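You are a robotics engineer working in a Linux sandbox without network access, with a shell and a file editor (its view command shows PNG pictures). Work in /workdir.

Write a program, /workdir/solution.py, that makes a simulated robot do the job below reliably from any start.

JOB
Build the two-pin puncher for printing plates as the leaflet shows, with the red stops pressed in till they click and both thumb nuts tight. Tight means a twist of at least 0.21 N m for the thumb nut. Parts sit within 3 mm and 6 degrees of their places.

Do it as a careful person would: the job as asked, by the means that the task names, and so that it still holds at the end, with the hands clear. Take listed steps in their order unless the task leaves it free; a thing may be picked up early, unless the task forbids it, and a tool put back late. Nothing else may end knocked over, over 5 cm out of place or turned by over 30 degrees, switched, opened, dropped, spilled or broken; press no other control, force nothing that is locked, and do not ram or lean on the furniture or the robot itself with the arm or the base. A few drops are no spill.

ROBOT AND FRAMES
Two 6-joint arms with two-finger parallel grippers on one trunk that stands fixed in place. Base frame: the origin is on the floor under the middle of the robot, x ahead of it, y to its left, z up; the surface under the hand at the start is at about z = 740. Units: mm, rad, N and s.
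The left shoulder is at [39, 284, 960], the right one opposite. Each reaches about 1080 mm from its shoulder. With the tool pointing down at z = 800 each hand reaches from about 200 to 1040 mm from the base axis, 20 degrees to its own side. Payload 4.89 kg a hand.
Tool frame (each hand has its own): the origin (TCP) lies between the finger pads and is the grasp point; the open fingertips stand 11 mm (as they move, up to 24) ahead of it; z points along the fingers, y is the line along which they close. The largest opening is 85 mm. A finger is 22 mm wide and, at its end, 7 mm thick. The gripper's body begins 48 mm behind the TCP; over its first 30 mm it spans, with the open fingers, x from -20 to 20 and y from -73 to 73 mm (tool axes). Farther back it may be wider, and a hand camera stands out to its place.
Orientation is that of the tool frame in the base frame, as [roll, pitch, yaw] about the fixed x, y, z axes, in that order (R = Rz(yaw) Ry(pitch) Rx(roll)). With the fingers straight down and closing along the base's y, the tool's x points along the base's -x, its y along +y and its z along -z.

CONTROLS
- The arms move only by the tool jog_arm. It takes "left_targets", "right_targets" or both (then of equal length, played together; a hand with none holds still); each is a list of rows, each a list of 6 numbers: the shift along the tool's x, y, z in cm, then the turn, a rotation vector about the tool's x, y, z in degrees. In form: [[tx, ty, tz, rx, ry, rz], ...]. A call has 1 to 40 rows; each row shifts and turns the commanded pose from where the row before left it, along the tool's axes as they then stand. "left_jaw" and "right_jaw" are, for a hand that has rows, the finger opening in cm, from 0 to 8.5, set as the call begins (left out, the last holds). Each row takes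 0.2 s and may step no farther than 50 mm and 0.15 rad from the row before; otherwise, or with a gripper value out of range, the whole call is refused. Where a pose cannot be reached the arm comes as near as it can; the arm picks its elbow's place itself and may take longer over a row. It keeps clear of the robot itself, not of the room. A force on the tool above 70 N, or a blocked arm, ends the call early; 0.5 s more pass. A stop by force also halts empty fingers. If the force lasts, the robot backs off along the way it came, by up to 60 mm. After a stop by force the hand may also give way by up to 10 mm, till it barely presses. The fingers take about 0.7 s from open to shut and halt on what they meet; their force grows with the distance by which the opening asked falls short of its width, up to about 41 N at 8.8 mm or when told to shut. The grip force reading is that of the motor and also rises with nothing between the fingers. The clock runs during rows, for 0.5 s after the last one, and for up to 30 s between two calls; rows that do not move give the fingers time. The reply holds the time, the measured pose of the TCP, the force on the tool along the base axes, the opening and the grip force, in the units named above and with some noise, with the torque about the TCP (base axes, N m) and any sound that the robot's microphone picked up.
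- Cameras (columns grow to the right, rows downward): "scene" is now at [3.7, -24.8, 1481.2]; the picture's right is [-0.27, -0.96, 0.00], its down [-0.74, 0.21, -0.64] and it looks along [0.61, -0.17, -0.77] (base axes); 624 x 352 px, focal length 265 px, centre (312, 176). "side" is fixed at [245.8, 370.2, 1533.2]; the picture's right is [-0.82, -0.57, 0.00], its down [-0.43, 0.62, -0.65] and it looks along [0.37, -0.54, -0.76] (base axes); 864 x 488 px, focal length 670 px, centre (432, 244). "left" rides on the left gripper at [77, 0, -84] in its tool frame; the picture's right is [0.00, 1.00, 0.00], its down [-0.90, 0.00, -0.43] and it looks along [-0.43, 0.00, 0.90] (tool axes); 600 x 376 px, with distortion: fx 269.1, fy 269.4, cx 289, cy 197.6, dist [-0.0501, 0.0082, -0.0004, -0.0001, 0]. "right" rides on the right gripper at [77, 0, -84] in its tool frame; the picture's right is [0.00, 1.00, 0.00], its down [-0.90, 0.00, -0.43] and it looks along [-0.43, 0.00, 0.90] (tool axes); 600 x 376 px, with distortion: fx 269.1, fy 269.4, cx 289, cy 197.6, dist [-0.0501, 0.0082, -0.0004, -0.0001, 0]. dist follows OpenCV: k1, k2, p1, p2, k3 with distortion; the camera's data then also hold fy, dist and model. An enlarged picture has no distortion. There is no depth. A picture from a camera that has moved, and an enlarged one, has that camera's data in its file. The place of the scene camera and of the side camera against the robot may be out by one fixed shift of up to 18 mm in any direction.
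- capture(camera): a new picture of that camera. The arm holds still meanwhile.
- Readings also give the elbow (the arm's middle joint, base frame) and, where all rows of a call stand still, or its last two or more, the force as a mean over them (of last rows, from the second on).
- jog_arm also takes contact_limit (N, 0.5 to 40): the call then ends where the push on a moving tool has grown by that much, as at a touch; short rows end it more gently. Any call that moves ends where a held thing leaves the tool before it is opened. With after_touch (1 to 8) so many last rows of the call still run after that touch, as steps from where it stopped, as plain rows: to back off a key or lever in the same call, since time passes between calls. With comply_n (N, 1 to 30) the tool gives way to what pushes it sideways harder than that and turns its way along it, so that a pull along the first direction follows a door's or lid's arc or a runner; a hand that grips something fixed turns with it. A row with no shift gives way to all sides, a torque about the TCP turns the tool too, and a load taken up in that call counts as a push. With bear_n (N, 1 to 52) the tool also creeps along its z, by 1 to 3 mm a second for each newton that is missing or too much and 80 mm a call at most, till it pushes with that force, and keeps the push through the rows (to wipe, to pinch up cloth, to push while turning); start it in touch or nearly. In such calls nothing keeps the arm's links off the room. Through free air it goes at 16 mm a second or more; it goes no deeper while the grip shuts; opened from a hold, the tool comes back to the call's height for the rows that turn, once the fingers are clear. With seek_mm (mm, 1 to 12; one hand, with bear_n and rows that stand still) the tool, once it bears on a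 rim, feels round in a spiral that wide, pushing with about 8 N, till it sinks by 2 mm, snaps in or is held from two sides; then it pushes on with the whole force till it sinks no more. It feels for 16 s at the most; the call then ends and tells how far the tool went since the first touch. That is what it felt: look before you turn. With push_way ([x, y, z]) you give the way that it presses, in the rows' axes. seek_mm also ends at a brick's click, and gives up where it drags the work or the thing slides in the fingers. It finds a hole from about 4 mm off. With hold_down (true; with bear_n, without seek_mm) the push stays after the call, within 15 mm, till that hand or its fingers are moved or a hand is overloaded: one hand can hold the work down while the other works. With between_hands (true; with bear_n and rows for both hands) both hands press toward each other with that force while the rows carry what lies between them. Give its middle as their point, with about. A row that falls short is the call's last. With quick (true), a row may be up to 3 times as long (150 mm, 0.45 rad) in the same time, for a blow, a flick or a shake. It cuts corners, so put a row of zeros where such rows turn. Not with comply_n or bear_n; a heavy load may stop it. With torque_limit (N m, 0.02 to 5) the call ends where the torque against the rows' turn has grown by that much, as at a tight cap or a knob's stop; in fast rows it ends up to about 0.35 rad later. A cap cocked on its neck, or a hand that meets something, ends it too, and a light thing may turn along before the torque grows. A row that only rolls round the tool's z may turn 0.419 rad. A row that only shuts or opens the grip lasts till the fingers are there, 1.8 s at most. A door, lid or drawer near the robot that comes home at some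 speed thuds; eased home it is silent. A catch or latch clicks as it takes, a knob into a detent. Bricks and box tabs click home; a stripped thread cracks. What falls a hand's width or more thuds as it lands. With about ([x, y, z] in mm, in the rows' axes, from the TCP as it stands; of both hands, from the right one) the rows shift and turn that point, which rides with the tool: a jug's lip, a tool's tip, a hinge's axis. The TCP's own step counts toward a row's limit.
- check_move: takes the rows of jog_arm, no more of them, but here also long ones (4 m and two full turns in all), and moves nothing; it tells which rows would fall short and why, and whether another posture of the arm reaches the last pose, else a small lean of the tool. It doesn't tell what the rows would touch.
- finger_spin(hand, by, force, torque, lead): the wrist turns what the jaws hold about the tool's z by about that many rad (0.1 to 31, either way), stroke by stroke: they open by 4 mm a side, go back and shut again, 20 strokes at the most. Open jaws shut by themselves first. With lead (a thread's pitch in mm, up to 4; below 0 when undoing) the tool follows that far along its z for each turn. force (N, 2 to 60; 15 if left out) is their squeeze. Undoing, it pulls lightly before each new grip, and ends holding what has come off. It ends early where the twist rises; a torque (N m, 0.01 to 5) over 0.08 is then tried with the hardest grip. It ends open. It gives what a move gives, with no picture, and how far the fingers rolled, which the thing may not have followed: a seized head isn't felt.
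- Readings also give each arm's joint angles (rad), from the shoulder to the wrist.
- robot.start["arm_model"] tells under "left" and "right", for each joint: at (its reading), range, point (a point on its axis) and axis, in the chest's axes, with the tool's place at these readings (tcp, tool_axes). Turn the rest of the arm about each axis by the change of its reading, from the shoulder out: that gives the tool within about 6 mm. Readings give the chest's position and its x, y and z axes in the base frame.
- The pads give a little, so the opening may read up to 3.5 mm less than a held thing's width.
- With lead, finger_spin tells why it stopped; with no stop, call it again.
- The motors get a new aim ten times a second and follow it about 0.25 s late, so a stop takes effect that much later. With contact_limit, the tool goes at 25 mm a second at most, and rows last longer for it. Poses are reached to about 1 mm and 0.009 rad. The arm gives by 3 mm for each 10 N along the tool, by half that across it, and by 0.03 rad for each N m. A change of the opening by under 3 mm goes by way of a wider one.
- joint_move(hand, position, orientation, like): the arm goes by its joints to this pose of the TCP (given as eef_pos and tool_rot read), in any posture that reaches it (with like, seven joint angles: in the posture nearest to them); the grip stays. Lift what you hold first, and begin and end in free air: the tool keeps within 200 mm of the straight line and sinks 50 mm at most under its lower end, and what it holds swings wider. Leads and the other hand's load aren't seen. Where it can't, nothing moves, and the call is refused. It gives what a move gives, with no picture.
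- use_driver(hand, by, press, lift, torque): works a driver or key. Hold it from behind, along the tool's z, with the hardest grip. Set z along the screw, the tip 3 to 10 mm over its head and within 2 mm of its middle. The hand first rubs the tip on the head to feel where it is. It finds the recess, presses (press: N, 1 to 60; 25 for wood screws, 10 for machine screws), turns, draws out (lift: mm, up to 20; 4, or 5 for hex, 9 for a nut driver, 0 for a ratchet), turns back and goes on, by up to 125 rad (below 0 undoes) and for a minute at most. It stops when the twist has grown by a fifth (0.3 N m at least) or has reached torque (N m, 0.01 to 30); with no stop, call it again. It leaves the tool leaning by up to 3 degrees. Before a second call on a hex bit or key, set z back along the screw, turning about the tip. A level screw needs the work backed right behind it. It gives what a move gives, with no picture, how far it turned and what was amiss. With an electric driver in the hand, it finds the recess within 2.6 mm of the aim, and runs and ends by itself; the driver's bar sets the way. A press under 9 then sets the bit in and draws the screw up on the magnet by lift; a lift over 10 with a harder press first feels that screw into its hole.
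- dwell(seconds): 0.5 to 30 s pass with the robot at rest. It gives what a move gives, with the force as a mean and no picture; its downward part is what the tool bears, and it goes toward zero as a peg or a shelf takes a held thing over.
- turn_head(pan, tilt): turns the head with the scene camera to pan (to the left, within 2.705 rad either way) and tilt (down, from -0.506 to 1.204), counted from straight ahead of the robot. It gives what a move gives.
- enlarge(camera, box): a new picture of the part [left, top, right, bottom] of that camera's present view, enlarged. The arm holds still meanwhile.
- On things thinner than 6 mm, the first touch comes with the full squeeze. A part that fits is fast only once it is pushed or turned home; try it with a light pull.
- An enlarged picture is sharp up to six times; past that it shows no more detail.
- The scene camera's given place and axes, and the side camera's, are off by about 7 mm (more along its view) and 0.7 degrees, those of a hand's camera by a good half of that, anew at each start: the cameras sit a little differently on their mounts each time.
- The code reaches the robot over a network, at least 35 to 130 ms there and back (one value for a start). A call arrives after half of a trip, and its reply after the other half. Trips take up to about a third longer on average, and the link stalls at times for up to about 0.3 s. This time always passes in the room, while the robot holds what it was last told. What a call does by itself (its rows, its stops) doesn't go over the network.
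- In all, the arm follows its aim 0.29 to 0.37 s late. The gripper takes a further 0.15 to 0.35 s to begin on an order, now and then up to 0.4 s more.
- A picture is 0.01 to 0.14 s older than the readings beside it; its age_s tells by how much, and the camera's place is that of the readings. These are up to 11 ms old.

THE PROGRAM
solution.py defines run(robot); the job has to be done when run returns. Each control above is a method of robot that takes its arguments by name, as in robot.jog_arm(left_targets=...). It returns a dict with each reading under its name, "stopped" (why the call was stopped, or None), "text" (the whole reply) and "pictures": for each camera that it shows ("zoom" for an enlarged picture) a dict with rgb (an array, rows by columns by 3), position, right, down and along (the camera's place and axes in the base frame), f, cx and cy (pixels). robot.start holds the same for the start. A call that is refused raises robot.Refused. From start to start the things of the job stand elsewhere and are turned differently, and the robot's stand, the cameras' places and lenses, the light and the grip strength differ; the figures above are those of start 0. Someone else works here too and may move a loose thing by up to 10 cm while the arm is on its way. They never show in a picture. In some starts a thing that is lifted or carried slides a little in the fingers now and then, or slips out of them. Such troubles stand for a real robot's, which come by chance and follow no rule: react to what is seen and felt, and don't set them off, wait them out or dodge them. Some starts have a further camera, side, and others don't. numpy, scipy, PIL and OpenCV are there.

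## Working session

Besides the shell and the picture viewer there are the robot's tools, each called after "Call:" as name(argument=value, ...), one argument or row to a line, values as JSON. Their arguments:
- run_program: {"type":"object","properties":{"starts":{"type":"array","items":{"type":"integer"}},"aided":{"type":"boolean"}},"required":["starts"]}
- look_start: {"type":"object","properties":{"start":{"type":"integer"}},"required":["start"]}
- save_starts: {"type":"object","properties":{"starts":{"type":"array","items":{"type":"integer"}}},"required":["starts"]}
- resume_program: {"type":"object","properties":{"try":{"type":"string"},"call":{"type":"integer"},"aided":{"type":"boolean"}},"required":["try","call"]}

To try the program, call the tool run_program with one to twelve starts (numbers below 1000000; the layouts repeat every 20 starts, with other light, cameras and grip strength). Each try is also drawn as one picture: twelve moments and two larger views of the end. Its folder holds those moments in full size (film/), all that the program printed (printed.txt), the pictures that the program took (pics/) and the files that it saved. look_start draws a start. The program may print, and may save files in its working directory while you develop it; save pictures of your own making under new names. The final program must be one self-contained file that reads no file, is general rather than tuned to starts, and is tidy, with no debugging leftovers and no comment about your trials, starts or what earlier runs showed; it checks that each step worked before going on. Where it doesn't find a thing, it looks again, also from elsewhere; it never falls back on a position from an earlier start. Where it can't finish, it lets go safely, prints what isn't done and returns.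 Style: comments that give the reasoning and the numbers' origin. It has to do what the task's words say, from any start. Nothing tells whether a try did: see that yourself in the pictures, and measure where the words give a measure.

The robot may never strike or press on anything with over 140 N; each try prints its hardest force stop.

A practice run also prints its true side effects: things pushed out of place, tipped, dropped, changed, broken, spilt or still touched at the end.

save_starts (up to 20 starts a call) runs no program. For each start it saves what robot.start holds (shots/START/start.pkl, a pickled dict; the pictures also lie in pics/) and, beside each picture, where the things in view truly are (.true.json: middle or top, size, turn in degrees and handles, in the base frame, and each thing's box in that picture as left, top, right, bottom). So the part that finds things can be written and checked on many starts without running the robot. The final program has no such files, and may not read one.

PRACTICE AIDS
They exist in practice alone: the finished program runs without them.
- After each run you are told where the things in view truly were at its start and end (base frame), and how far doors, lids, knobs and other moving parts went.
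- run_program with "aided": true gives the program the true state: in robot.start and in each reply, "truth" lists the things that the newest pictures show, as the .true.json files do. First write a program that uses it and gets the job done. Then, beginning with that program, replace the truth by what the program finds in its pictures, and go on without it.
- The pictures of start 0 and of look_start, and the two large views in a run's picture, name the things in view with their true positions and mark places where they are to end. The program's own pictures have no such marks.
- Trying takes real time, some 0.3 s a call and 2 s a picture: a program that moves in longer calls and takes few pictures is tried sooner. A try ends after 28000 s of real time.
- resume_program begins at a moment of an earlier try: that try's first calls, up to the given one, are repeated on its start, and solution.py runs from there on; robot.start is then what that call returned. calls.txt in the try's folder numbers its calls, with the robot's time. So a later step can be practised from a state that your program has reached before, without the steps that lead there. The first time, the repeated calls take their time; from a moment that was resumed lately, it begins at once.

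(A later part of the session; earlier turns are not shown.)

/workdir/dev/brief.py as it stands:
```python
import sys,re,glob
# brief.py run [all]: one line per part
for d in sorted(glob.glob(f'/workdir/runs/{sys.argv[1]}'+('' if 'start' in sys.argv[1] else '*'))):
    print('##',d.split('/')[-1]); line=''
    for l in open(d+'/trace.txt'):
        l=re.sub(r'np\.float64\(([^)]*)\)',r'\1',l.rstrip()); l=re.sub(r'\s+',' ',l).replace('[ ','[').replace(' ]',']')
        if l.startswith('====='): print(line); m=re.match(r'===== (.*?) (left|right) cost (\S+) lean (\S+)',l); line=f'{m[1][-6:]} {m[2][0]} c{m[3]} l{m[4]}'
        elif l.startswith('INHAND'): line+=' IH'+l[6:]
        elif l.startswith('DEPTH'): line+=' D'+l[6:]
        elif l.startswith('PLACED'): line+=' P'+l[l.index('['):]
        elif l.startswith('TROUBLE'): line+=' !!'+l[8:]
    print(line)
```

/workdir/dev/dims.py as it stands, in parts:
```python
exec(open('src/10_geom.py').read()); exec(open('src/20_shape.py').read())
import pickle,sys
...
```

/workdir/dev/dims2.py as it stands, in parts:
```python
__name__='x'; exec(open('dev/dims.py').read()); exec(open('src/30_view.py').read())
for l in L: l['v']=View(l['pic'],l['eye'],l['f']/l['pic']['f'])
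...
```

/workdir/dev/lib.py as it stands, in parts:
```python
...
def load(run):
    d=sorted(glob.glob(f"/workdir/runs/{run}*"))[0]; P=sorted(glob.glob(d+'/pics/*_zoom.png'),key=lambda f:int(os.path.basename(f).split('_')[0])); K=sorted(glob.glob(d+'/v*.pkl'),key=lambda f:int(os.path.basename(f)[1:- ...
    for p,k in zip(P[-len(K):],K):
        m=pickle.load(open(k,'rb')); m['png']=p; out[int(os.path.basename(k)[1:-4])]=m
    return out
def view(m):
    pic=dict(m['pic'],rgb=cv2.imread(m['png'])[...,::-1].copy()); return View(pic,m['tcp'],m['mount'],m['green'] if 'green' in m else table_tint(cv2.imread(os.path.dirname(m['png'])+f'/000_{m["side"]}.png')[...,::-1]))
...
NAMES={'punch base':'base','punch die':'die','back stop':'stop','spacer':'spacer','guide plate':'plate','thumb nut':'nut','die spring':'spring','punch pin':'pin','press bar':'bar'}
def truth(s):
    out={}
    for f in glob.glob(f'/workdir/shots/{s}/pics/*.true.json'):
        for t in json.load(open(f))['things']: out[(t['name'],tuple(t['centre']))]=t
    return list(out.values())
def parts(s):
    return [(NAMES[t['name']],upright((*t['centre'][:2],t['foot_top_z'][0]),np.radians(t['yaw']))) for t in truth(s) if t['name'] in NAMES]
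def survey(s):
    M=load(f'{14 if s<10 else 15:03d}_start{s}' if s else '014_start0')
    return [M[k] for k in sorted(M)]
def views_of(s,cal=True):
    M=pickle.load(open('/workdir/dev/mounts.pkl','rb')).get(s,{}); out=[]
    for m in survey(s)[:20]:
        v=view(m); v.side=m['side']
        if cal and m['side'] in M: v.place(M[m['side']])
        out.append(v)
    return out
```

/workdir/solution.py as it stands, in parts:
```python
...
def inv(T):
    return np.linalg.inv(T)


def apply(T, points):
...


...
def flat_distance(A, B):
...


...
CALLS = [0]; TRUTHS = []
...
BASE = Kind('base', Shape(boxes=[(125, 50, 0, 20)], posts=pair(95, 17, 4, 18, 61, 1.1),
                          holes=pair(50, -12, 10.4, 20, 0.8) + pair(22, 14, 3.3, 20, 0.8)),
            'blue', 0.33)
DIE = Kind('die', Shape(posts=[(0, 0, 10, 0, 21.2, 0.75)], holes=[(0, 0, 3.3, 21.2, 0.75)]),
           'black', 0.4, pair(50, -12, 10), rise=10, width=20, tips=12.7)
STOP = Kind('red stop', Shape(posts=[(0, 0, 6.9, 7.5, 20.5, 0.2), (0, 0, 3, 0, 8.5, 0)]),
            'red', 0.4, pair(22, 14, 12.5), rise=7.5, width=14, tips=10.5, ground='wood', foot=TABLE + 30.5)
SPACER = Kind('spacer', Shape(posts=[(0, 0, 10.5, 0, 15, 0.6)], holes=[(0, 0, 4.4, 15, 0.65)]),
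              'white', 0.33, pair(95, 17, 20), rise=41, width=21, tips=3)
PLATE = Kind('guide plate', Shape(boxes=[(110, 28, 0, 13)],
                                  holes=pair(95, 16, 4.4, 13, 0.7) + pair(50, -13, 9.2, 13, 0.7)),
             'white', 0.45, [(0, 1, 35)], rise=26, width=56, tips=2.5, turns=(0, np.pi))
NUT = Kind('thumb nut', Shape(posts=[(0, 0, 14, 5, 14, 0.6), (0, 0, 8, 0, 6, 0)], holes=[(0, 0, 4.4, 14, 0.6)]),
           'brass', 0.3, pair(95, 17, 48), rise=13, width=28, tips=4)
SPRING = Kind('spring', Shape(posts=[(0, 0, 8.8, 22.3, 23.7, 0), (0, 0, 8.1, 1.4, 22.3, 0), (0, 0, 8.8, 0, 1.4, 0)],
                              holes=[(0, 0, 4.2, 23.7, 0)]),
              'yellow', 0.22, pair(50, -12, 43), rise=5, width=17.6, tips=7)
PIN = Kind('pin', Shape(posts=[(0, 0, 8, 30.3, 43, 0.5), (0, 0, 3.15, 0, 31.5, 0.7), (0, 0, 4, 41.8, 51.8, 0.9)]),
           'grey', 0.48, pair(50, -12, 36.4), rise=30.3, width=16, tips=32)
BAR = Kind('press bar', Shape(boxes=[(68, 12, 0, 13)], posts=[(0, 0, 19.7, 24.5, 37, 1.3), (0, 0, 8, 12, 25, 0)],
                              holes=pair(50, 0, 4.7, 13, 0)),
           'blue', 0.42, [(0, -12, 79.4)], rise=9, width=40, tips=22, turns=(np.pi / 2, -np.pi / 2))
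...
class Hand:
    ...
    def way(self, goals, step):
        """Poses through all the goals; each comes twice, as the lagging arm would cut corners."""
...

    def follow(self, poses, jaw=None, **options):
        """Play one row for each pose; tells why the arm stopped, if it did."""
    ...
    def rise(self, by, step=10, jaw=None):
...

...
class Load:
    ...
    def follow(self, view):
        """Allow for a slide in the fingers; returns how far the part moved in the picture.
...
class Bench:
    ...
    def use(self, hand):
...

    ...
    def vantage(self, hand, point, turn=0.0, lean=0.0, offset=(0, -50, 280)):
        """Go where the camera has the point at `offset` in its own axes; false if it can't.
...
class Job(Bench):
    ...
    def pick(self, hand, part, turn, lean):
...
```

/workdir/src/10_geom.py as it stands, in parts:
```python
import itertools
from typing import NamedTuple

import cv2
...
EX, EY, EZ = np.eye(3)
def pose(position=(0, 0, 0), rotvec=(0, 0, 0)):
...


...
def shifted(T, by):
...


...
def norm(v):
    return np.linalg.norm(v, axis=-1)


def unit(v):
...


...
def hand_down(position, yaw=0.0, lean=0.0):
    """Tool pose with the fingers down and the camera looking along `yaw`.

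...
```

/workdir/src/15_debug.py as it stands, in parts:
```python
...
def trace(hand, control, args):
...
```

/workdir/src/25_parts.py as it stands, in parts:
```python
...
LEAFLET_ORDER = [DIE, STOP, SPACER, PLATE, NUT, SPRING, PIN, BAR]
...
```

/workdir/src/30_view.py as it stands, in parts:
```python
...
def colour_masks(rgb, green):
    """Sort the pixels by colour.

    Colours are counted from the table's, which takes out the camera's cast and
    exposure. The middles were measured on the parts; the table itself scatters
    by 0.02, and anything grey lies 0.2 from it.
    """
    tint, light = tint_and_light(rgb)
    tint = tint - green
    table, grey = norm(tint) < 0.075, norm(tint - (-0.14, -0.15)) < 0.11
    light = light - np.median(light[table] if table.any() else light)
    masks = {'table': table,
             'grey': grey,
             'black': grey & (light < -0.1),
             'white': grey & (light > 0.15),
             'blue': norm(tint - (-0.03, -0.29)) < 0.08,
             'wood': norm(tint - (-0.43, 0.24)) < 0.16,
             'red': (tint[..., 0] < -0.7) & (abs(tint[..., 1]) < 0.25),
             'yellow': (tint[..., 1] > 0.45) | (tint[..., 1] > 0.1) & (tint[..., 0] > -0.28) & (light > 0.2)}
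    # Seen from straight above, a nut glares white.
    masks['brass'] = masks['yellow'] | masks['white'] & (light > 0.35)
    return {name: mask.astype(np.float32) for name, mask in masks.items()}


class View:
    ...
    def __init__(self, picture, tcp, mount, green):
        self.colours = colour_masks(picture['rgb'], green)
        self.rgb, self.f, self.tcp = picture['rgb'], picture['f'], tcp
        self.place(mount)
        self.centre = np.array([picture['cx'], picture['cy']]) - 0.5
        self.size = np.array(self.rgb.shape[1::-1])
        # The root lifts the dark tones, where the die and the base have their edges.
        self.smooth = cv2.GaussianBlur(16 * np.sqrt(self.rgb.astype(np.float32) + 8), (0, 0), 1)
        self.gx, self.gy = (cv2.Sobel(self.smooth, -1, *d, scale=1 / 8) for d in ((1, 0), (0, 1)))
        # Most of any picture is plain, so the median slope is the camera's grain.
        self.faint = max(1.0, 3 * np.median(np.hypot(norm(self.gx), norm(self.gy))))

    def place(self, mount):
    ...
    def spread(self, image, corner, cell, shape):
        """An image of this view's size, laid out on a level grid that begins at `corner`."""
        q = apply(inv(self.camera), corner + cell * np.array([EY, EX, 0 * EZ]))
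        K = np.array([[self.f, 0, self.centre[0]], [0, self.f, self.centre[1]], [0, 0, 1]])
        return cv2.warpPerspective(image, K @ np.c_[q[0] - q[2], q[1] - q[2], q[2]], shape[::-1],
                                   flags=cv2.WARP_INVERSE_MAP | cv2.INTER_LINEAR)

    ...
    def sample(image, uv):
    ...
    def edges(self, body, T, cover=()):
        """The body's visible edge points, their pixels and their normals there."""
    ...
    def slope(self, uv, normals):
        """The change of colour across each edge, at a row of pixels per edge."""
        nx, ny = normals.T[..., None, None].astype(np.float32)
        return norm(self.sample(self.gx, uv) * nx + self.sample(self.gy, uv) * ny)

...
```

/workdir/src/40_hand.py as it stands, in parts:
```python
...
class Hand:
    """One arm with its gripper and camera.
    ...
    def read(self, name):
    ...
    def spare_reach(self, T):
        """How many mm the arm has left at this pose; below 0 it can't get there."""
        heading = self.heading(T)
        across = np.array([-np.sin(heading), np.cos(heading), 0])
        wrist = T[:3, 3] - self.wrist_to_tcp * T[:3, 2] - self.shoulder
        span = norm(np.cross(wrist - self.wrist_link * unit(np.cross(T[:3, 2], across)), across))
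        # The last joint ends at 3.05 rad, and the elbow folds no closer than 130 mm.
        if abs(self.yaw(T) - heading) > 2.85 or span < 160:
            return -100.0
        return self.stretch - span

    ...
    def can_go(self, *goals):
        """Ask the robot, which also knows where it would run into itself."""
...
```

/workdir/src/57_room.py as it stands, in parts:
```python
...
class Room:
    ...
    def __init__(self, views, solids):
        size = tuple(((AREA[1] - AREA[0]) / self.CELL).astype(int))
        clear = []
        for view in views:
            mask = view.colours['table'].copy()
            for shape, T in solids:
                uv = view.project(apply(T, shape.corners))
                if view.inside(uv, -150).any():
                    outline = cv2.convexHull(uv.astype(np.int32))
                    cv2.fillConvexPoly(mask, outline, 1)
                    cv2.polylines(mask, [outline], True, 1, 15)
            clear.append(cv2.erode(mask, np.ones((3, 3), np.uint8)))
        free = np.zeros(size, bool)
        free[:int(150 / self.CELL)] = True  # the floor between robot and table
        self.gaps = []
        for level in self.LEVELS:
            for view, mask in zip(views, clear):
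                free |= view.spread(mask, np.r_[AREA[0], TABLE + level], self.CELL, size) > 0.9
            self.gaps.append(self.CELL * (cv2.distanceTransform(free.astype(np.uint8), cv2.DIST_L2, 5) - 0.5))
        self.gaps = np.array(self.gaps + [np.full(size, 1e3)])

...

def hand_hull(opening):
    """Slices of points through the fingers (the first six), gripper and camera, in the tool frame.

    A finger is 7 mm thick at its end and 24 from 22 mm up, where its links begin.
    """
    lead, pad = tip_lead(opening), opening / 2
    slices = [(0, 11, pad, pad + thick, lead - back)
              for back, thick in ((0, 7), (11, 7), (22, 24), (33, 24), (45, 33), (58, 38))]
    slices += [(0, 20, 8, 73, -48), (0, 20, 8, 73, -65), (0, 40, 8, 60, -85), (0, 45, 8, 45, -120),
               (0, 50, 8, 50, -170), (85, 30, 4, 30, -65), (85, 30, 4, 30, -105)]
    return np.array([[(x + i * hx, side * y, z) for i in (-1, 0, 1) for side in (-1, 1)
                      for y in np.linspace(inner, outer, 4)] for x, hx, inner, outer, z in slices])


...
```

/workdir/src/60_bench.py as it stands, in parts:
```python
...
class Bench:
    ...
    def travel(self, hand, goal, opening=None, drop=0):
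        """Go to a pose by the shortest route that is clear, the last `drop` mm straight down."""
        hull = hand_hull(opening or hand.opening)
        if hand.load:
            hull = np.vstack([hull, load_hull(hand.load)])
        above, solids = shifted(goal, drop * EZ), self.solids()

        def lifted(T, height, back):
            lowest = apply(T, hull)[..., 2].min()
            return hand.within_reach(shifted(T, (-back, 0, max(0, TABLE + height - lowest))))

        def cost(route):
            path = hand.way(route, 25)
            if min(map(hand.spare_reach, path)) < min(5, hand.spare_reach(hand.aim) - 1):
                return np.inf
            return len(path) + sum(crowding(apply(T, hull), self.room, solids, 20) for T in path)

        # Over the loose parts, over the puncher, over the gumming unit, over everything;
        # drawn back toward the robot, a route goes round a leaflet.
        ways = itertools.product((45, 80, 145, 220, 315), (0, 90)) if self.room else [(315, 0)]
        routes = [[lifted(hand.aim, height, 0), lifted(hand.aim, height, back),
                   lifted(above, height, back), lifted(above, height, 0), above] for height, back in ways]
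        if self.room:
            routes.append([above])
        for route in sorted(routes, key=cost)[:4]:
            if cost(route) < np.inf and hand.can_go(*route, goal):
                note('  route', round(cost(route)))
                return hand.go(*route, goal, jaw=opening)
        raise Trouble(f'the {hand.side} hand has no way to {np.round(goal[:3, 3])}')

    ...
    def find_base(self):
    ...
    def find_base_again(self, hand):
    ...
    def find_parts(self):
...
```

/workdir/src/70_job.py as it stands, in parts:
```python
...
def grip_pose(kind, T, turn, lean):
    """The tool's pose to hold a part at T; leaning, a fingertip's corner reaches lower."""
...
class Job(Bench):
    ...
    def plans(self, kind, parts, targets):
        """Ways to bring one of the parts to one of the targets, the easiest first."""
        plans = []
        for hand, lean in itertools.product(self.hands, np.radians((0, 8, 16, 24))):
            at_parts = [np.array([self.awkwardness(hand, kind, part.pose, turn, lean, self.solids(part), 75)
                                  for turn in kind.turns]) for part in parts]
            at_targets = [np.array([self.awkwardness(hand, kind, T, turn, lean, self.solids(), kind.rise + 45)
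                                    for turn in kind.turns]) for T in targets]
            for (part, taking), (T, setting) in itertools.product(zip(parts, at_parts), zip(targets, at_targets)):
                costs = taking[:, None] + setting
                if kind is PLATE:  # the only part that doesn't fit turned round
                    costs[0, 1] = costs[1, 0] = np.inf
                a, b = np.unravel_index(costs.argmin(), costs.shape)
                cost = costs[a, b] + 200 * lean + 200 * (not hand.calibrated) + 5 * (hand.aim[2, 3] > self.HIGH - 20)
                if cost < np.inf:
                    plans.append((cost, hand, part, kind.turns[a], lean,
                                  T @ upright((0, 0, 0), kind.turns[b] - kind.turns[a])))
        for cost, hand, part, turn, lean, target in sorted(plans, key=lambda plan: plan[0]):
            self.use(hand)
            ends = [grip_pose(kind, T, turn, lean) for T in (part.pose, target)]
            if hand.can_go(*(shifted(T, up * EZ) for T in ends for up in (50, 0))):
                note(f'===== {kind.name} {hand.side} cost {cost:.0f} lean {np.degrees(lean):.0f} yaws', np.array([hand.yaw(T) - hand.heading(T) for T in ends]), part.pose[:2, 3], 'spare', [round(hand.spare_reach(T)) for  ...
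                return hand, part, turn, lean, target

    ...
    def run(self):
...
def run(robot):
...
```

```bash
cd /workdir && grep -n -B8 -A3 "TROUBLE" runs/018_start7/trace.txt | cut -c1-220; for s in 3 9 10; do python3 dev/brief.py 018_start$s | cut -c1-200; done
```

```text
120-  #88 t353 l jog 5r -> [666.  244.5 788.9] e[ 0.4  0.1 -0.3] w34.4 g0 F[ 0. -1.  1.] 
121-  #89 t356 l jog 8r limit=4 -> [665.7 244.3 775.8] e[ 0.1 -0.1 -0.9] w34.4 g0 F[ 0. -0.  0.] 
122-  #90 t359 l jog 6r jaw=0 -> [665.7 244.3 775.9] e[ 0.1 -0.1 -0.8] w19.3 g21 F[-1.  0.  1.] 
123-  #91 pic
124-GRIP [-0.48 -0.04  0.  ] [ 0.44  0.07 35.9 ] 0.77
125-  #92 t363 l jog 6r -> [664.9 244.3 787.5] e[-0.7 -0.1 -1.2] w19.3 g21 F[ 0. -1. -1.] 
126-  route 17
127-  #93 t367 l jog 15r -> [650.5 105.9 828.6] e[0. 0. 0.] w0.0 g18 F[0. 1. 0.] stopped in row 8 (left hand): the held thing left the tool; the commanded pose is now the measured one
128:TROUBLE the die slipped out of the left hand
129-  route 24
130-  #94 t373 l jog 17r jaw=8.5 -> [ 352.3  501.  1069.4] e[ 2.3  1.  -0.6] w85.2 g0 F[0. 1. 1.] 
131-  #95 pic
--
363-  #260 t956 r jog 5r -> [ 554.8 -302.   781.7] e[-0.3 -0.4  0. ] w41.7 g0 F[-1.  0. -0.] 
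364-  #261 t960 r jog 9r limit=4 -> [ 554.9 -301.9  768.1] e[-0.2 -0.3  0.4] w41.7 g0 F[-0. -0. -0.] 
365-  #262 t964 r jog 6r jaw=0 -> [ 554.8 -301.9  768.1] e[-0.3 -0.3  0.4] w27.5 g22 F[ 0. -0.  1.] 
366-  #263 pic
367-GRIP [-0.08  0.04  0.  ] [-0.21  0.3  28.1 ] 0.94
368-  #264 t970 r jog 6r -> [ 554.4 -301.8  779.2] e[-0.7 -0.2 -0.5] w27.5 g22 F[-0.  0. -0.] 
369-  route 10
370-  #265 t975 r jog 11r -> [ 611.5 -110.   869. ] e[0. 0. 0.] w0.4 g18 F[-0.  0.  1.] stopped in row 8 (right hand): the held thing left the tool; the commanded pose is now the measured one
371:TROUBLE the thumb nut slipped out of the right hand
372-  route 34
373-  #266 t985 r jog 24r jaw=8.5 -> [ 339.7 -637.3 1071.2] e[-0.3  2.7  1.2] w85.0 g0 F[ 0.  0. -1.] 
374-  route 7
## 018_start3

die l c43 l0 IH [0. -0.03 0.02] [-0. -0.] px 0.03 0.93 D[-0.3 -0.14 8.4] D[-0.53 0.14 0.] P[0.36 -0.24 -0.91] 0.8
die l c43 l0 IH [0. -0.01 0.] [0. -0.] px 0.02 0.95 D[-0.43 0.04 -0.] P[0.49 -0.37 -0.9] 0.79
d stop l c90 l8 IH [-0. 0. -0.01] [0. 0.] px 0.01 0.85 D[0.06 -0.72 -0.01] snap P[-0.19 0.12 -1.33] 0.88
d stop l c96 l0 IH [0.14 -0.01 0.64] [2.43 -0.] px 0.39 0.86 D[0.4 -0.86 -0.1] snap P[0.27 -0.62 0.13] 0.95
spacer l c38 l0 IH [-0. 0. -0.01] [0. -0.] px 0.01 0.95 D[0.06 0.45 27.6] D[-0.66 -0.13 0.11] P[-0.29 0.03 -0.56] 0.83
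spacer l c38 l0 IH [0. 0.02 -0.03] [-0. 0.] px 0.03 0.87 D[-1.22 0.44 0.2] P[-0.56 0.17 -0.67] 0.83
 plate l c35 l0 IH [-0. 0.01 -0.07] [0. 0.] px 0.06 0.71 D[-0.75 0.69 0.1] P[0.62 0.31 -0.83] 0.73
mb nut l c23 l0 IH [0. 0.01 -0.] [0. -0.] px 0.01 0.92 D[0.02 0.2 7.5] P[-0.11 -0.33 7.12] 0.89 P[-0.21 -0.25 3.52] 0.85 P[-0.3 -0.33 -0.22] 0.87
mb nut r c27 l0 IH [-0. 0.03 0.01] [-0. -0.] px 0.03 0.96 D[1.11 -0.67 11.4] D[0.81 -0.22 7.4] P[0.11 0.17 7.24] 0.9 P[0.29 0.31 3.18] 0.9 P[0.08 0.08 -0.33] 0.92
spring r c55 l0 IH [0. 0.03 0.01] [0. -0.] px 0.03 0.92 D[0.87 0.99 1.] P[1.26 1.07 -0.05] 0.97
spring r c55 l0 IH [0. 0.02 0.02] [0. 0.] px 0.03 0.9 D[0.38 0.35 1.1] P[0.72 0.43 0.36] 0.95
pin r c12 l0 IH [0. 0.04 0.02] [-0. -0.] px 0.06 0.81 D[1.13 -0.11 0.6] P[1.63 0.57 -1.12] 0.9
pin r c12 l0 IH [0. -0. -0.03] [0. 0.] px 0.03 0.91 D[0.34 -0. 0.7] P[1.61 0.6 -1.16] 0.78
ss bar r c1 l0 IH [-0. 0. -0.02] [-0. -0.] px 0.01 0.93 D[-0.32 0.93 0.8] P[-0.15 1.04 0.4] 0.86
## 018_start9

die l c42 l0 IH [-0. 0. -0.01] [0. -0.] px 0.01 0.93 D[0.63 -0.64 0.7] P[0.94 -0.44 -0.81] 0.81
die l c74 l8 IH [0. 0. 0.01] [-0. 0.] px 0.01 0.95 D[-0.53 -0.53 8.7] D[-1.05 -0.01 -1.07] P[0.42 0.74 -0.71] 0.82
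d stop l c94 l8 IH [0.02 0.02 0.16] [0. -0.] px 0.14 0.89 D[-0.26 -0.22 0.] snap P[-0.62 -0.5 -0.8] 0.83
d stop l c164 l8 IH [0.01 0.01 0.04] [-0. -0.] px 0.03 0.85 D[0.24 -0.25 0.49] snap P[-0.22 0.62 -0.66] 0.82
spacer l c38 l0 IH [0. -0.01 -0.01] [0. -0.] px 0.01 0.88 D[0.8 -0.2 0.] P[0.89 -0.26 -0.2] 0.83
spacer r c43 l0 IH [-0. -0.02 0.05] [0. -0.] px 0.05 0.91 D[1.18 0.97 40.8] D[0.21 -0.78 -0.5] P[0.26 -0.58 -0.39] 0.85
 plate r c8 l0 IH [-0. 0.01 0.05] [-0. -0.] px 0.04 0.97 D[0.01 0.1 19.8] D[0.48 0.24 0.1] P[0.55 0.58 -1.26] 0.73
mb nut r c22 l0 IH [0. -0. -0.01] [0. 0.] px 0.01 0.93 D[-0.42 0.73 11.9] D[0.5 -0.16 5.6] P[0.13 0.16 7.12] 0.92 P[0.2 -0.03 2.98] 0.89 P[0.14 0.08 -0.37] 0.87
mb nut r c22 l0 IH [0. 0.02 -0.01] [0. -0.] px 0.02 0.93 D[-0.47 -0.11 7.8] P[0.04 0.17 7.12] 0.89 P[0.32 -0.01 3.21] 0.91 P[0.18 0.23 -0.87] 0.9
spring r c55 l0 IH [-0. -0.01 0.03] [0. -0.] px 0.03 0.85 D[0.21 0.4 0.8] P[0.78 -0.1 -0.3] 0.9
spring r c55 l0 IH [0. -0. 0.02] [0. -0.] px 0.02 0.86 D[0.19 -0.4 0.9] P[0.84 -0.41 -0.36] 0.95
pin r c12 l0 IH [0. 0.02 0.01] [-0. -0.] px 0.03 0.78 D[0.66 -0.47 0.6] P[1.7 0.32 -1.09] 0.9
pin l c37 l0 IH [0. 0.01 0.02] [0. -0.] px 0.02 0.89 D[0.09 1.81 7.4] D[0.23 0.88 -0.2] P[-1.06 -0.1 0.11] 0.87
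ss bar r c6 l0 IH [0. 0.02 -0.07] [0. 0.] px 0.07 0.91 D[-0.18 0.45 8.9] D[1.59 1.01 -0.3] P[0.58 -0.32 -0.05] 0.8
## 018_start10

die l c42 l0 IH [0. -0. -0.] [-0. -0.] px 0.0 0.92 D[0.75 0.72 0.1] P[0.67 0.58 -0.22] 0.81
die l c43 l0 IH [0. 0.02 -0.02] [-0. 0.] px 0.02 0.87 D[0.24 -0.29 -0.] P[0.08 -0.52 -0.42] 0.83
d stop l c50 l0 IH [0. -0.01 0.08] [0. -0.] px 0.06 0.79 D[0.57 -0.04 0.1] snap P[0.8 -0.65 -0.84] 0.8
d stop l c96 l8 IH [0.02 -0.01 0.16] [-0. 0.] px 0.14 0.81 D[0.42 -0.24 0.1] snap P[0.19 -0.8 -0.72] 0.82
spacer l c38 l0 IH [0. 0.01 0.01] [-0. -0.] px 0.01 0.9 D[0.8 -0.3 -0.1] P[0.42 -0.1 0.17] 0.83
spacer l c39 l0 IH [0. 0.02 0.03] [0. 0.] px 0.03 0.9 D[0.34 0.05 27.7] D[0.53 0.94 -0.09] P[0.39 1.07 0.08] 0.81
 plate r c63 l8 IH [0.01 -0. 0.03] [0. 0.] px 0.03 0.98 D[-0.7 0.4 13.2] D[-1.09 0.01 -0.1] P[0.69 0.23 -0.81] 0.79
mb nut r c22 l0 IH [0. -0.01 -0.04] [0. 0.] px 0.03 0.9 D[-0.59 0.08 7.3] P[-0.19 0.73 7.52] 0.92 P[-0.21 0.62 3.42] 0.93 P[-0.36 0.44 -0.23] 0.9
mb nut r c22 l0 IH [0. -0. 0.02] [0. -0.] px 0.02 0.92 D[-0.11 0.07 7.4] P[0.29 0.1 7.61] 0.89 P[0.39 0.24 3.42] 0.91 P[0.34 0.25 -0.2] 0.89
spring r c55 l0 IH [0. 0.02 0.02] [0. 0.] px 0.03 0.85 D[1.5 0.22 4.1] D[-0.43 -1.13 0.9] P[0.25 -1.25 0.18] 0.97
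spring r c55 l0 IH [0. 0.03 0.01] [-0. -0.] px 0.04 0.89 D[1.05 0.39 0.9] P[1.38 0.32 -0.15] 0.94
pin l c17 l0 IH [0. 0.03 -0.03] [-0. 0.] px 0.05 0.78 D[0.88 -0.09 0.6] P[1.78 -0.05 -1.] 0.8
pin l c60 l16 IH [0.01 -0.01 0.05] [0. 0.] px 0.06 0.81 D[-0.14 -0.32 31.07] D[3.51 -0.12 -1.28] P[0.98 0.41 1.08] 0.88
ss bar r c11 l0 IH [-0. -0.02 -0.01] [-0. 0.] px 0.02 0.92 D[-0.41 -0.62 0.7] P[-0.27 -0.71 0.05] 0.85
```

```bash
cd /workdir && for s in 1 2 3 7 9 10 13 5 6 8 11 12; do a=$(ls -tr runs/018_start$s/v*.pkl | head -1); b=$(ls -tr runs/018_start$s/v*.pkl | tail -1); echo $s $(date -r $a +%T) $(date -r $b +%T) $(ls runs/018_start$s/v*.pkl | wc -l) $(date -r runs/018_start$s/calls.txt +%T 2>/dev/null); done; head -30 runs/018_start3/calls.txt | cut -c1-160; ps aux --sort=-rss | head -5 | cut -c1-200; nproc
```

```text
1 22:16:53 22:35:10 88 00:00:00
2 22:06:43 22:35:26 66 00:00:00
3 22:05:36 22:48:29 104 00:00:00
7 22:16:50 22:57:55 150 00:00:00
9 22:04:29 22:51:22 105 00:00:00
10 22:06:43 22:52:21 105 00:00:00
13 22:04:30 22:06:41 26
5 22:05:54 22:18:52 30
6 22:05:45 22:18:44 30
8 22:04:12 22:06:36 30
11 22:04:15 22:06:33 30
12 22:05:29 22:06:34 20
1 0.3 s check_move
2 4.0 s jog_arm
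3 4.1 s check_move
4 7.8 s jog_arm
5 7.8 s enlarge
6 10.2 s jog_arm
7 10.3 s enlarge
8 12.8 s jog_arm
9 12.8 s enlarge
10 15.2 s jog_arm
11 15.3 s enlarge
12 18.1 s jog_arm
13 18.2 s enlarge
14 20.6 s jog_arm
15 20.7 s enlarge
16 23.1 s jog_arm
17 23.2 s enlarge
18 25.6 s jog_arm
19 25.7 s enlarge
20 28.5 s jog_arm
21 28.6 s enlarge
22 31.0 s jog_arm
23 31.1 s enlarge
24 33.5 s jog_arm
25 33.5 s enlarge
26 35.8 s jog_arm
27 35.8 s enlarge
28 36.2 s check_move
29 41.5 s jog_arm
30 41.5 s check_move
USER       PID %CPU %MEM    VSZ   RSS TTY      STAT START   TIME COMMAND
root         1  1.2  0.3  68116 13580 ?        S<Ll 19:06   3:04 /process_api --firecracker-init --addr 0.0.0.0:2024 --max-ws-buffer-size 32768 --block-local-connections --log-vsock-port 5002 --contro
agent    28423 50.0  0.1   7112  4208 ?        R    23:08   0:00 ps aux --sort=-rss
agent      447  0.0  0.0   6152  3612 ?        Ss   19:06   0:00 bash /dev/fd/3
2
```

View /workdir/runs/018_start1/film.png

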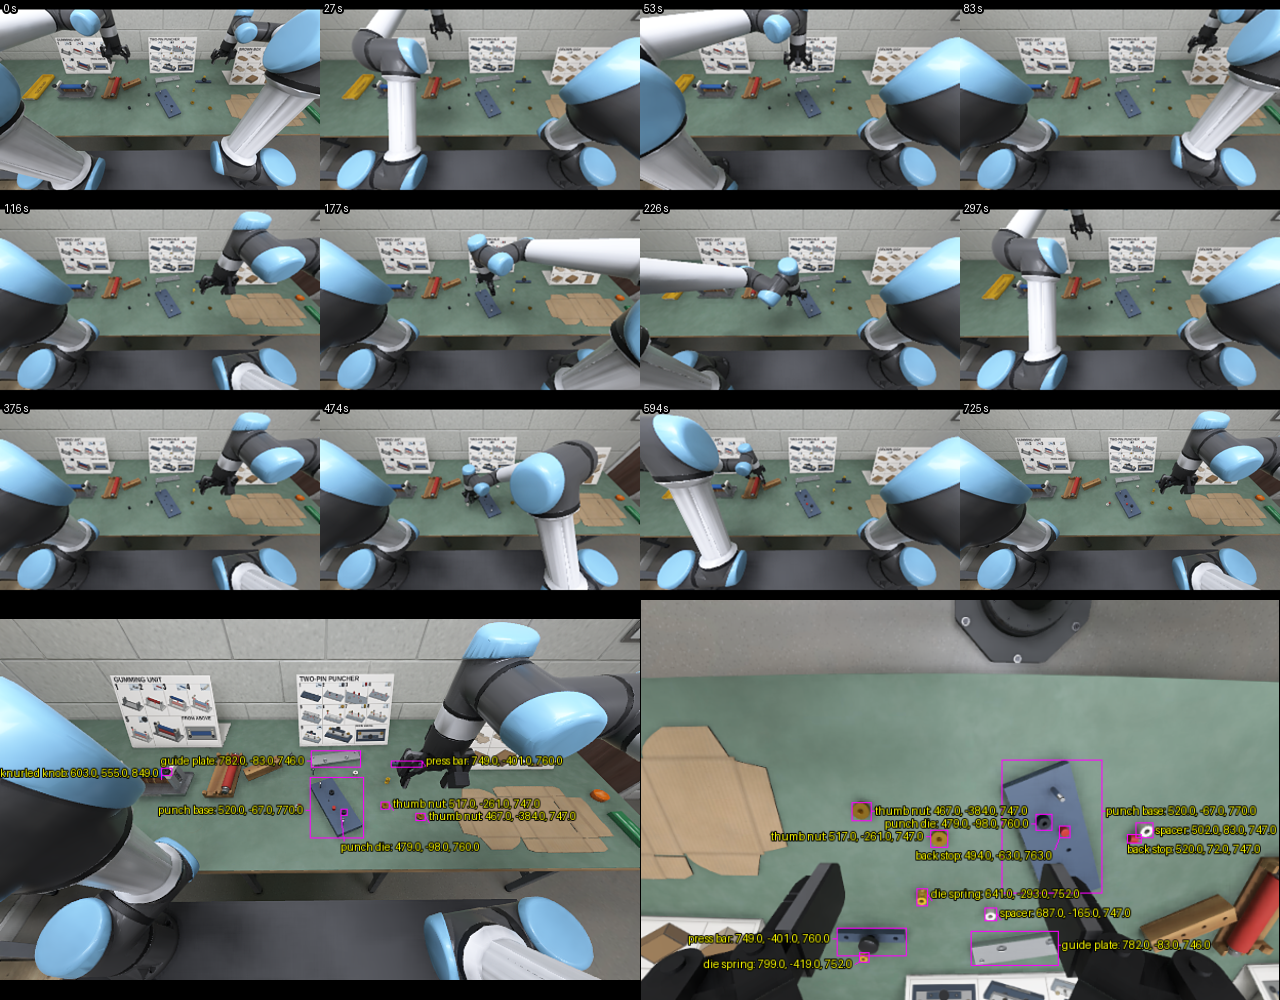

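```bash
cd /workdir
python3 - <<'E'
import re,collections
L=[l.split() for l in open('/workdir/runs/018_start3/calls.txt')]
T=[(int(l[0]),float(l[1]),l[3]) for l in L if len(l)>3 and l[2]=='s']
tr=[l for l in open('/workdir/runs/018_start3/trace.txt') if re.match(r'  #\d+ t',l)]
rows=iter(tr); acc=collections.Counter(); prev=0; pc=''
for n,t,c in T:
    d=t-prev; prev=t
    if c in('jog_arm','finger_spin'):
        l=next(rows); m=re.search(r' (\d+)r',l)
        if c=='jog_arm' and 'limit' not in l and 'n=' not in l: acc['rows']+=int(m[1])*.2+.5; acc['before jog after '+pc]+=d-int(m[1])*.2-.5
        else: acc['special']+=d
    else: acc['before '+c+' after '+pc]+=d
    pc=c
print({k:round(v) for k,v in acc.items()})
E
env | grep -i -E "omp|thread|blas"; python3 -c "
import cv2,numpy; print(cv2.getNumThreads(), cv2.__version__, numpy.__version__)"; cat dev/s7.py | head -40
```

```text
{'before check_move after ': 0, 'rows': 511, 'before jog after check_move': 51, 'before check_move after jog_arm': 43, 'before enlarge after jog_arm': 62, 'before jog after enlarge': 108, 'before check_move after enlarge': 117, 'before check_move after check_move': 28, 'before jog after jog_arm': 116, 'special': 435, 'before enlarge after enlarge': 26, 'before jog after finger_spin': 4}
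2 4.12.0 2.3.5
exec(open('/workdir/dev/lib.py').read())
import time
from multiprocessing import Pool
KN={'base':BASE,'plate':PLATE,'bar':BAR,'stop':STOP,'die':DIE,'spring':SPRING,'spacer':SPACER,'nut':NUT,'pin':PIN}
def one(s):
    V=views_of(s,cal=len(sys.argv)<2); P=parts(s); t=time.time(); taken=[]; txt=''
    for k,kind in KN.items():
        F=sweep(V,kind,AREA,taken); n=max(1,len(kind.seats))
        if len(F)!=n: txt+=f' {k}:n={len(F)}'
        for T in F[:n]:
            taken.append((kind.shape,T))
            d,X=min(((flat_distance(T,X),X) for kk,X in P if kk==k),key=lambda a:a[0])
            dy=np.degrees(wrap(yaw_of(T)-yaw_of(X))) if k!='bar' else np.degrees(wrap(2*(yaw_of(T)-yaw_of(X))))/2
            if d>3 or kind.shape.boxes and abs(dy)>1.5: txt+=f' {k}:{d:.1f},{dy:.1f}'
    t1=time.time(); room=Room(V,taken); H=(room.gaps[:-1]<0).sum(0)
    im=cv2.applyColorMap((H*8.7).astype(np.uint8),cv2.COLORMAP_JET); im[H==0]=255
    for sh,T in taken: cv2.polylines(im,[cv2.convexHull(((apply(T,sh.corners)[:,1::-1]-AREA[0,::-1])/5).astype(np.int32))],True,(0,0,0))
    return f'{s}{txt} t{t1-t:.0f}+{time.time()-t1:.1f}',im[::-1,::-1]
cv2.setNumThreads(1)
with Pool(2) as p: R=p.map(one,range(20))
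print(' | '.join(r[0] for r in R)); sheet([r[1] for r in R],4,scale=1.2)
```

```bash
cd /workdir && python3 - <<'E'
import re
def sub(f,a,b):
    s=open(f).read(); assert a in s,(f,a); open(f,'w').write(s.replace(a,b,1))
sub('src/10_geom.py','import itertools\n','import itertools\nfrom functools import cached_property\n')
sub('src/30_view.py',"    return {name: mask.astype(np.float32) for name, mask in masks.items()}","    return masks")
sub('src/30_view.py','''        self.colours = colour_masks(picture['rgb'], green)
        self.rgb, self.f, self.tcp = picture['rgb'], picture['f'], tcp
''','''        self.rgb, self.f, self.tcp, self.green = picture['rgb'], picture['f'], tcp, green
''')
sub('src/30_view.py','''        # The root lifts the dark tones, where the die and the base have their edges.
        self.smooth = cv2.GaussianBlur(16 * np.sqrt(self.rgb.astype(np.float32) + 8), (0, 0), 1)
        self.gx, self.gy = (cv2.Sobel(self.smooth, -1, *d, scale=1 / 8) for d in ((1, 0), (0, 1)))
        # Most of any picture is plain, so the median slope is the camera's grain.
        self.faint = max(1.0, 3 * np.median(np.hypot(norm(self.gx), norm(self.gy))))
''','''
    @cached_property
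    def colours(self):
        return colour_masks(self.rgb, self.green)

    @cached_property
    def gradients(self):
        # The root lifts the dark tones, where the die and the base have their edges.
        smooth = cv2.GaussianBlur(16 * np.sqrt(self.rgb.astype(np.float32) + 8), (0, 0), 1)
        return [cv2.Sobel(smooth, -1, *d, scale=1 / 8) for d in ((1, 0), (0, 1))]

    @cached_property
    def faint(self):
        """The least slope that is an edge; most of any picture is plain, so its median is the grain."""
        return max(1.0, 3 * np.median(np.hypot(*map(norm, self.gradients))))
''')
sub('src/30_view.py',"        return norm(self.sample(self.gx, uv) * nx + self.sample(self.gy, uv) * ny)","""        gx, gy = (self.sample(gradient, uv) for gradient in self.gradients)
        return norm(gx * nx + gy * ny)""")
sub('src/30_view.py',"cv2.warpPerspective(image, K","cv2.warpPerspective(image.astype(np.float32), K")
sub('src/57_room.py',"mask = view.colours['table'].copy()","mask = view.colours['table'].astype(np.uint8)")
sub('src/10_geom.py',"    return np.linalg.norm(v, axis=-1)","    return np.sqrt(np.einsum('...i,...i', v, v))")
E
cat > dev/mock.py <<'E'
import glob,sys,os,time
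for f in sorted(glob.glob('/workdir/src/*.py')): exec(open(f).read())
exec(open('/workdir/dev/lib.py').read().split('\n',2)[2])
def note(*a): pass
class Mock:
    def __init__(s,n): s.start=pickle.load(open(f'/workdir/shots/{n}/start.pkl','rb'))
    def check_move(s,**k): return {'text':'ok'}
def job_of(s):
    j=Job(Mock(s)); V=views_of(s)
    for h in j.hands:
        h.survey=[v for v in V if v.side==h.side]; h.calibrated=True
        def go(*goals,h=h,**k): h.aim=goals[-1]; h.log=goals
        h.go=go
    return j
E
cat > dev/p1.py <<'E'
exec(open('/workdir/dev/mock.py').read())
import cProfile,pstats,resource
def main():
    j=job_of(3); j.find_base(); j.find_parts()
    for kind in LEAFLET_ORDER:
        hand,part,turn,lean,target=j.plans(kind,[p for p in j.loose if p.kind is kind],[j.base@pose(s) for s in kind.seats])
        j.travel(hand,shifted(grip_pose(kind,part.pose,turn,lean),20*EZ),30,40)
        j.travel(hand,shifted(grip_pose(kind,target,turn,lean),40*EZ),30,30)
t=time.time();c=time.process_time(); cProfile.run('main()','/tmp/p'); print(time.time()-t,time.process_time()-c,resource.getrusage(0).ru_maxrss/1e3)
pstats.Stats('/tmp/p').sort_stats('cumtime').print_stats(22)
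E
python3 dev/p1.py | cut -c1-140 | grep -v '^$'
```

```text
57.89336371421814 58.690464478 223.776
Mon Dec 21 23:12:51 2026    /tmp/p
         15679395 function calls (15641677 primitive calls) in 57.885 seconds
   Ordered by: cumulative time
   List reduced from 397 to 22 due to restriction <22>
   ncalls  tottime  percall  cumtime  percall filename:lineno(function)
        1    0.000    0.000   57.885   57.885 {built-in method builtins.exec}
        1    0.001    0.001   57.884   57.884 <string>:1(<module>)
        1    0.001    0.001   57.884   57.884 /workdir/dev/p1.py:3(main)
        8    0.049    0.006   34.245    4.281 <string>:30(plans)
     4672    0.159    0.000   32.763    0.007 <string>:18(awkwardness)
    14010    1.647    0.000   23.092    0.002 <string>:56(crowding)
       18    0.003    0.000   13.136    0.730 <string>:37(travel)
      234    0.005    0.000   12.415    0.053 <string>:48(cost)
    55996    5.860    0.000   11.960    0.000 <string>:91(distance)
106932/69252    0.130    0.000   11.363    0.000 {built-in method builtins.sorted}
     3896    2.232    0.001   10.280    0.003 <string>:42(hand_hull)
      265    0.116    0.000   10.109    0.038 {built-in method builtins.sum}
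        9    0.239    0.027    8.614    0.957 <string>:30(sweep)
     6488    0.023    0.000    7.995    0.001 <string>:52(<genexpr>)
    16568    0.537    0.000    7.859    0.000 <string>:78(spare_reach)
   430983    3.045    0.000    6.745    0.000 <string>:58(norm)
        1    0.008    0.008    5.509    5.509 <string>:157(find_parts)
        1    0.000    0.000    4.456    4.456 <string>:101(find_base)
      666    0.007    0.000    4.047    0.006 <string>:47(<genexpr>)
      444    4.040    0.009    4.040    0.009 {filter2D}
```

```bash
cd /workdir && python3 - <<'E'
def sub(f,a,b):
    s=open(f).read(); assert a in s,(f,a); open(f,'w').write(s.replace(a,b,1))
sub('src/10_geom.py','import cached_property','import cache, cached_property')
sub('src/57_room.py','def hand_hull(opening):','@cache\ndef hand_hull(opening):')
sub('src/40_hand.py','''        across = np.array([-np.sin(heading), np.cos(heading), 0])
        wrist = T[:3, 3] - self.wrist_to_tcp * T[:3, 2] - self.shoulder
        span = norm(np.cross(wrist - self.wrist_link * unit(np.cross(T[:3, 2], across)), across))
''','''        plane = np.array([[np.cos(heading), np.sin(heading), 0], EZ])
        wrist = plane @ (T[:3, 3] - self.wrist_to_tcp * T[:3, 2] - self.shoulder)
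        out, up = unit(plane @ T[:3, 2])
        span = norm(wrist - self.wrist_link * np.array([-up, out]))
''')
sub('src/70_job.py','''        for hand, lean in itertools.product(self.hands, np.radians((0, 8, 16, 24))):
''','''        for lean, hand in itertools.product(np.radians((0, 8, 16, 24)), self.hands):
            if sum(plan[0] < 200 * lean + 40 for plan in plans) > 1:
                break
''')
sub('src/60_bench.py','''        for route in sorted(routes, key=cost)[:4]:
            if cost(route) < np.inf and hand.can_go(*route, goal):
                note('  route', round(cost(route)))
''','''        costs = [cost(route) for route in routes]
        for i in np.argsort(costs)[:4]:
            route = routes[i]
            if costs[i] < np.inf and hand.can_go(*route, goal):
                note('  route', round(costs[i]))
''')
E
python3 - <<'E'
exec(open('/workdir/dev/mock.py').read())
h=Hand(Mock(3),'left')
def old(self,T):
    heading = self.heading(T)
    across = np.array([-np.sin(heading), np.cos(heading), 0])
    wrist = T[:3, 3] - self.wrist_to_tcp * T[:3, 2] - self.shoulder
    return self.stretch-norm(np.cross(wrist - self.wrist_link * unit(np.cross(T[:3, 2], across)), across))
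for a in ((0,0),(1,.4),(-2,-1),(0.3,-1)):
    T=hand_down((700,100,780),*a); print(old(h,T),h.spare_reach(T))
print(h.shoulder,h.stretch,h.wrist_aside,h.wrist_link,h.wrist_to_tcp)
m=h.robot.start['arm_model']['left']; print({k:np.round(v,2).tolist() for k,v in m.items()})
print(json.dumps([t for t in truth(3) if t['name']=='punch pin'][0]))
E
python3 dev/p1.py | head -1; sed -n 1,200p dev/m8.py 2>/dev/null | head -30; ls dev
```

```text
210.84649837809172 210.84649837809172
216.63334198342636 216.63334198342636
175.58776913192094 175.58776913192094
10.580431327361566 10.580431327361453
[ 60.  420.2 960.1] 816.9528537041307 -134.04167999999999 100.02856 242.00023999999996
21.368802070617676 22.283600387000003 224.428
base.py
brief.py
cal0.py
cal3.pkl
cols.pkl
dims.py
dims2.py
e1.py
e2.py
e3.py
lib.py
log.sh
m1.py
m2.py
m3.py
m4.py
m5.py
m6.py
mock.py
mont.py
mounts.pkl
p1.py
reach.py
reach2.py
s1.py
s2.py
s3.py
s4.py
s5.py
s6.py
s7.py
s8.py
show.py
t1.py
t_cal.py
v1.pyTraceback (most recent call last):
  File "<stdin>", line 11, in <module>
    return _wrapfunc(a, 'round', decimals=decimals, out=out)
    return _wrapit(obj, method, *args, **kwds)
    result = getattr(arr, method)(*args, **kwds)
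numpy._core._exceptions._UFuncOutputCastingError: Cannot cast ufunc 'multiply' output from dtype('float64') to dtype('bool') with casting rule 'same_kind'
```

```bash
cd /workdir && cat > dev/m9.py <<'E'

# ---- drop experiment
import os, glob, json
exec(open('/workdir/dev/lib.py').read().split('\n',2)[2])
def run(robot):
    s=int(os.getcwd().split('start')[-1]); rng=np.random.default_rng(s)
    j=Job(robot); V=views_of(s); M=pickle.load(open('/workdir/dev/mounts.pkl','rb'))[s]
    for h in j.hands:
        h.survey=[v for v in V if v.side==h.side]
        if h.side in M: h.mount=M[h.side]; h.calibrated=True
    KN={'base':BASE,'plate':PLATE,'bar':BAR,'stop':STOP,'die':DIE,'spring':SPRING,'spacer':SPACER,'nut':NUT,'pin':PIN}
    j.base=[T for k,T in parts(s) if k=='base'][0]; j.base[2,3]=740
    j.find_parts(); del V
    drops=[]
    for kind in [PIN,PIN,SPRING,SPRING,STOP,STOP,DIE,DIE,NUT,NUT,SPACER,SPACER,BAR,PLATE]:
        try:
            P=[p for p in j.loose if p.kind is kind]
            plan=j.plans(kind,P,[j.base@pose(kind.seats[rng.integers(len(kind.seats))])])
            if not plan: continue
            hand,part,turn,lean,target=plan
            j.loose=[p for p in j.loose if p is not part]+[part]
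            try: j.pick(hand,part,turn,lean)
            finally: j.loose=[p for p in j.loose if p is not part]
            go=hand.go; got=[]
            hand.go=lambda *g,**k: got.extend(g)
            try: j.travel(hand,shifted(target@inv(hand.load.grip),(kind.rise+12)*EZ),drop=10)
            finally: hand.go=go
            path=hand.way(got,22); d=np.cumsum([0]+[flat_distance(a,b) for a,b in zip(path,path[1:])])
            i=max(2,int(np.searchsorted(d,d[-1]*rng.uniform(0.1,0.85)))); i=min(i,len(path)-1)
            hand.follow(path[:i-1]); at=(path[i]@hand.load.grip)[:3,3]; hand.load=None
            hand.follow(path[i-1:i+4],jaw=kind.width+12)
            hand.rise(40,step=20)
            v=hand.look(at*(1,1,0)+(0,0,750),150)
            note('DROP',kind.name,np.round(at).tolist(),np.round(apply(inv(j.base),at)).tolist())
        except Trouble as t: note('TROUBLE',t)
    for h in j.hands: h.survey=[]
    TRUTHS.clear(); note('SURVEY',CALLS[0]); j.survey()
    things={(t['name'],tuple(t['centre'])):t for v in TRUTHS for t in v if t['name'] in NAMES}
    json.dump(list(things.values()),open('end.json','w'))
    note('CLOSE',CALLS[0])
    for side,h in zip((1,-1),j.hands):
        for t in things.values():
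            c=np.array(t['centre'])
            if (c[1]>-40)==(side>0) and t['name']!='punch base' and (t.get('tilt') or t['foot_top_z'][0]>743):
                j.use(h)
                for look in ((-0.8,-0.25,(0,-20,215)),(0.8,0.0,(0,-20,215))):
                    try:
                        if j.vantage(h,c,*look): h.look(c,70 if t['name'] not in('guide plate','press bar') else 130); note('SEE',CALLS[0],t['name'],t['centre'])
                    except Trouble as e: note('TROUBLE',e)
E
cat > build.sh <<'E'
#!/bin/sh
# ./build.sh [extra file]: the whole program, plus an experiment that may replace run()
cd /workdir
cat src/*.py "$@" > solution.py
python3 -m py_compile solution.py
E
./build.sh dev/m9.py && python3 - <<'E'
exec(open('/workdir/dev/lib.py').read())
print({k:list(v) for k,v in pickle.load(open('/workdir/dev/mounts.pkl','rb')).items()})
print(json.dumps([t for t in truth(3) if t['name']=='punch pin'][0]))
E
```

```text
{0: ['left', 'right'], 1: ['left', 'right'], 2: ['left', 'right'], 3: ['left', 'right'], 4: [], 5: ['left', 'right'], 6: ['left', 'right'], 7: ['left', 'right'], 8: ['left', 'right'], 9: ['left', 'right'], 10: ['left', 'right'], 11: ['left', 'right'], 12: ['left', 'right'], 13: ['left', 'right'], 14: ['left', 'right'], 15: ['left', 'right'], 16: ['left', 'right'], 17: ['left', 'right'], 18: ['left', 'right'], 19: ['left', 'right']}
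{"name": "punch pin", "centre": [415.0, 177.0, 766.0], "size": [16.0, 16.0, 52.0], "yaw": 162.0, "tilt": 0, "foot_top_z": [740.0, 792.0]}
```

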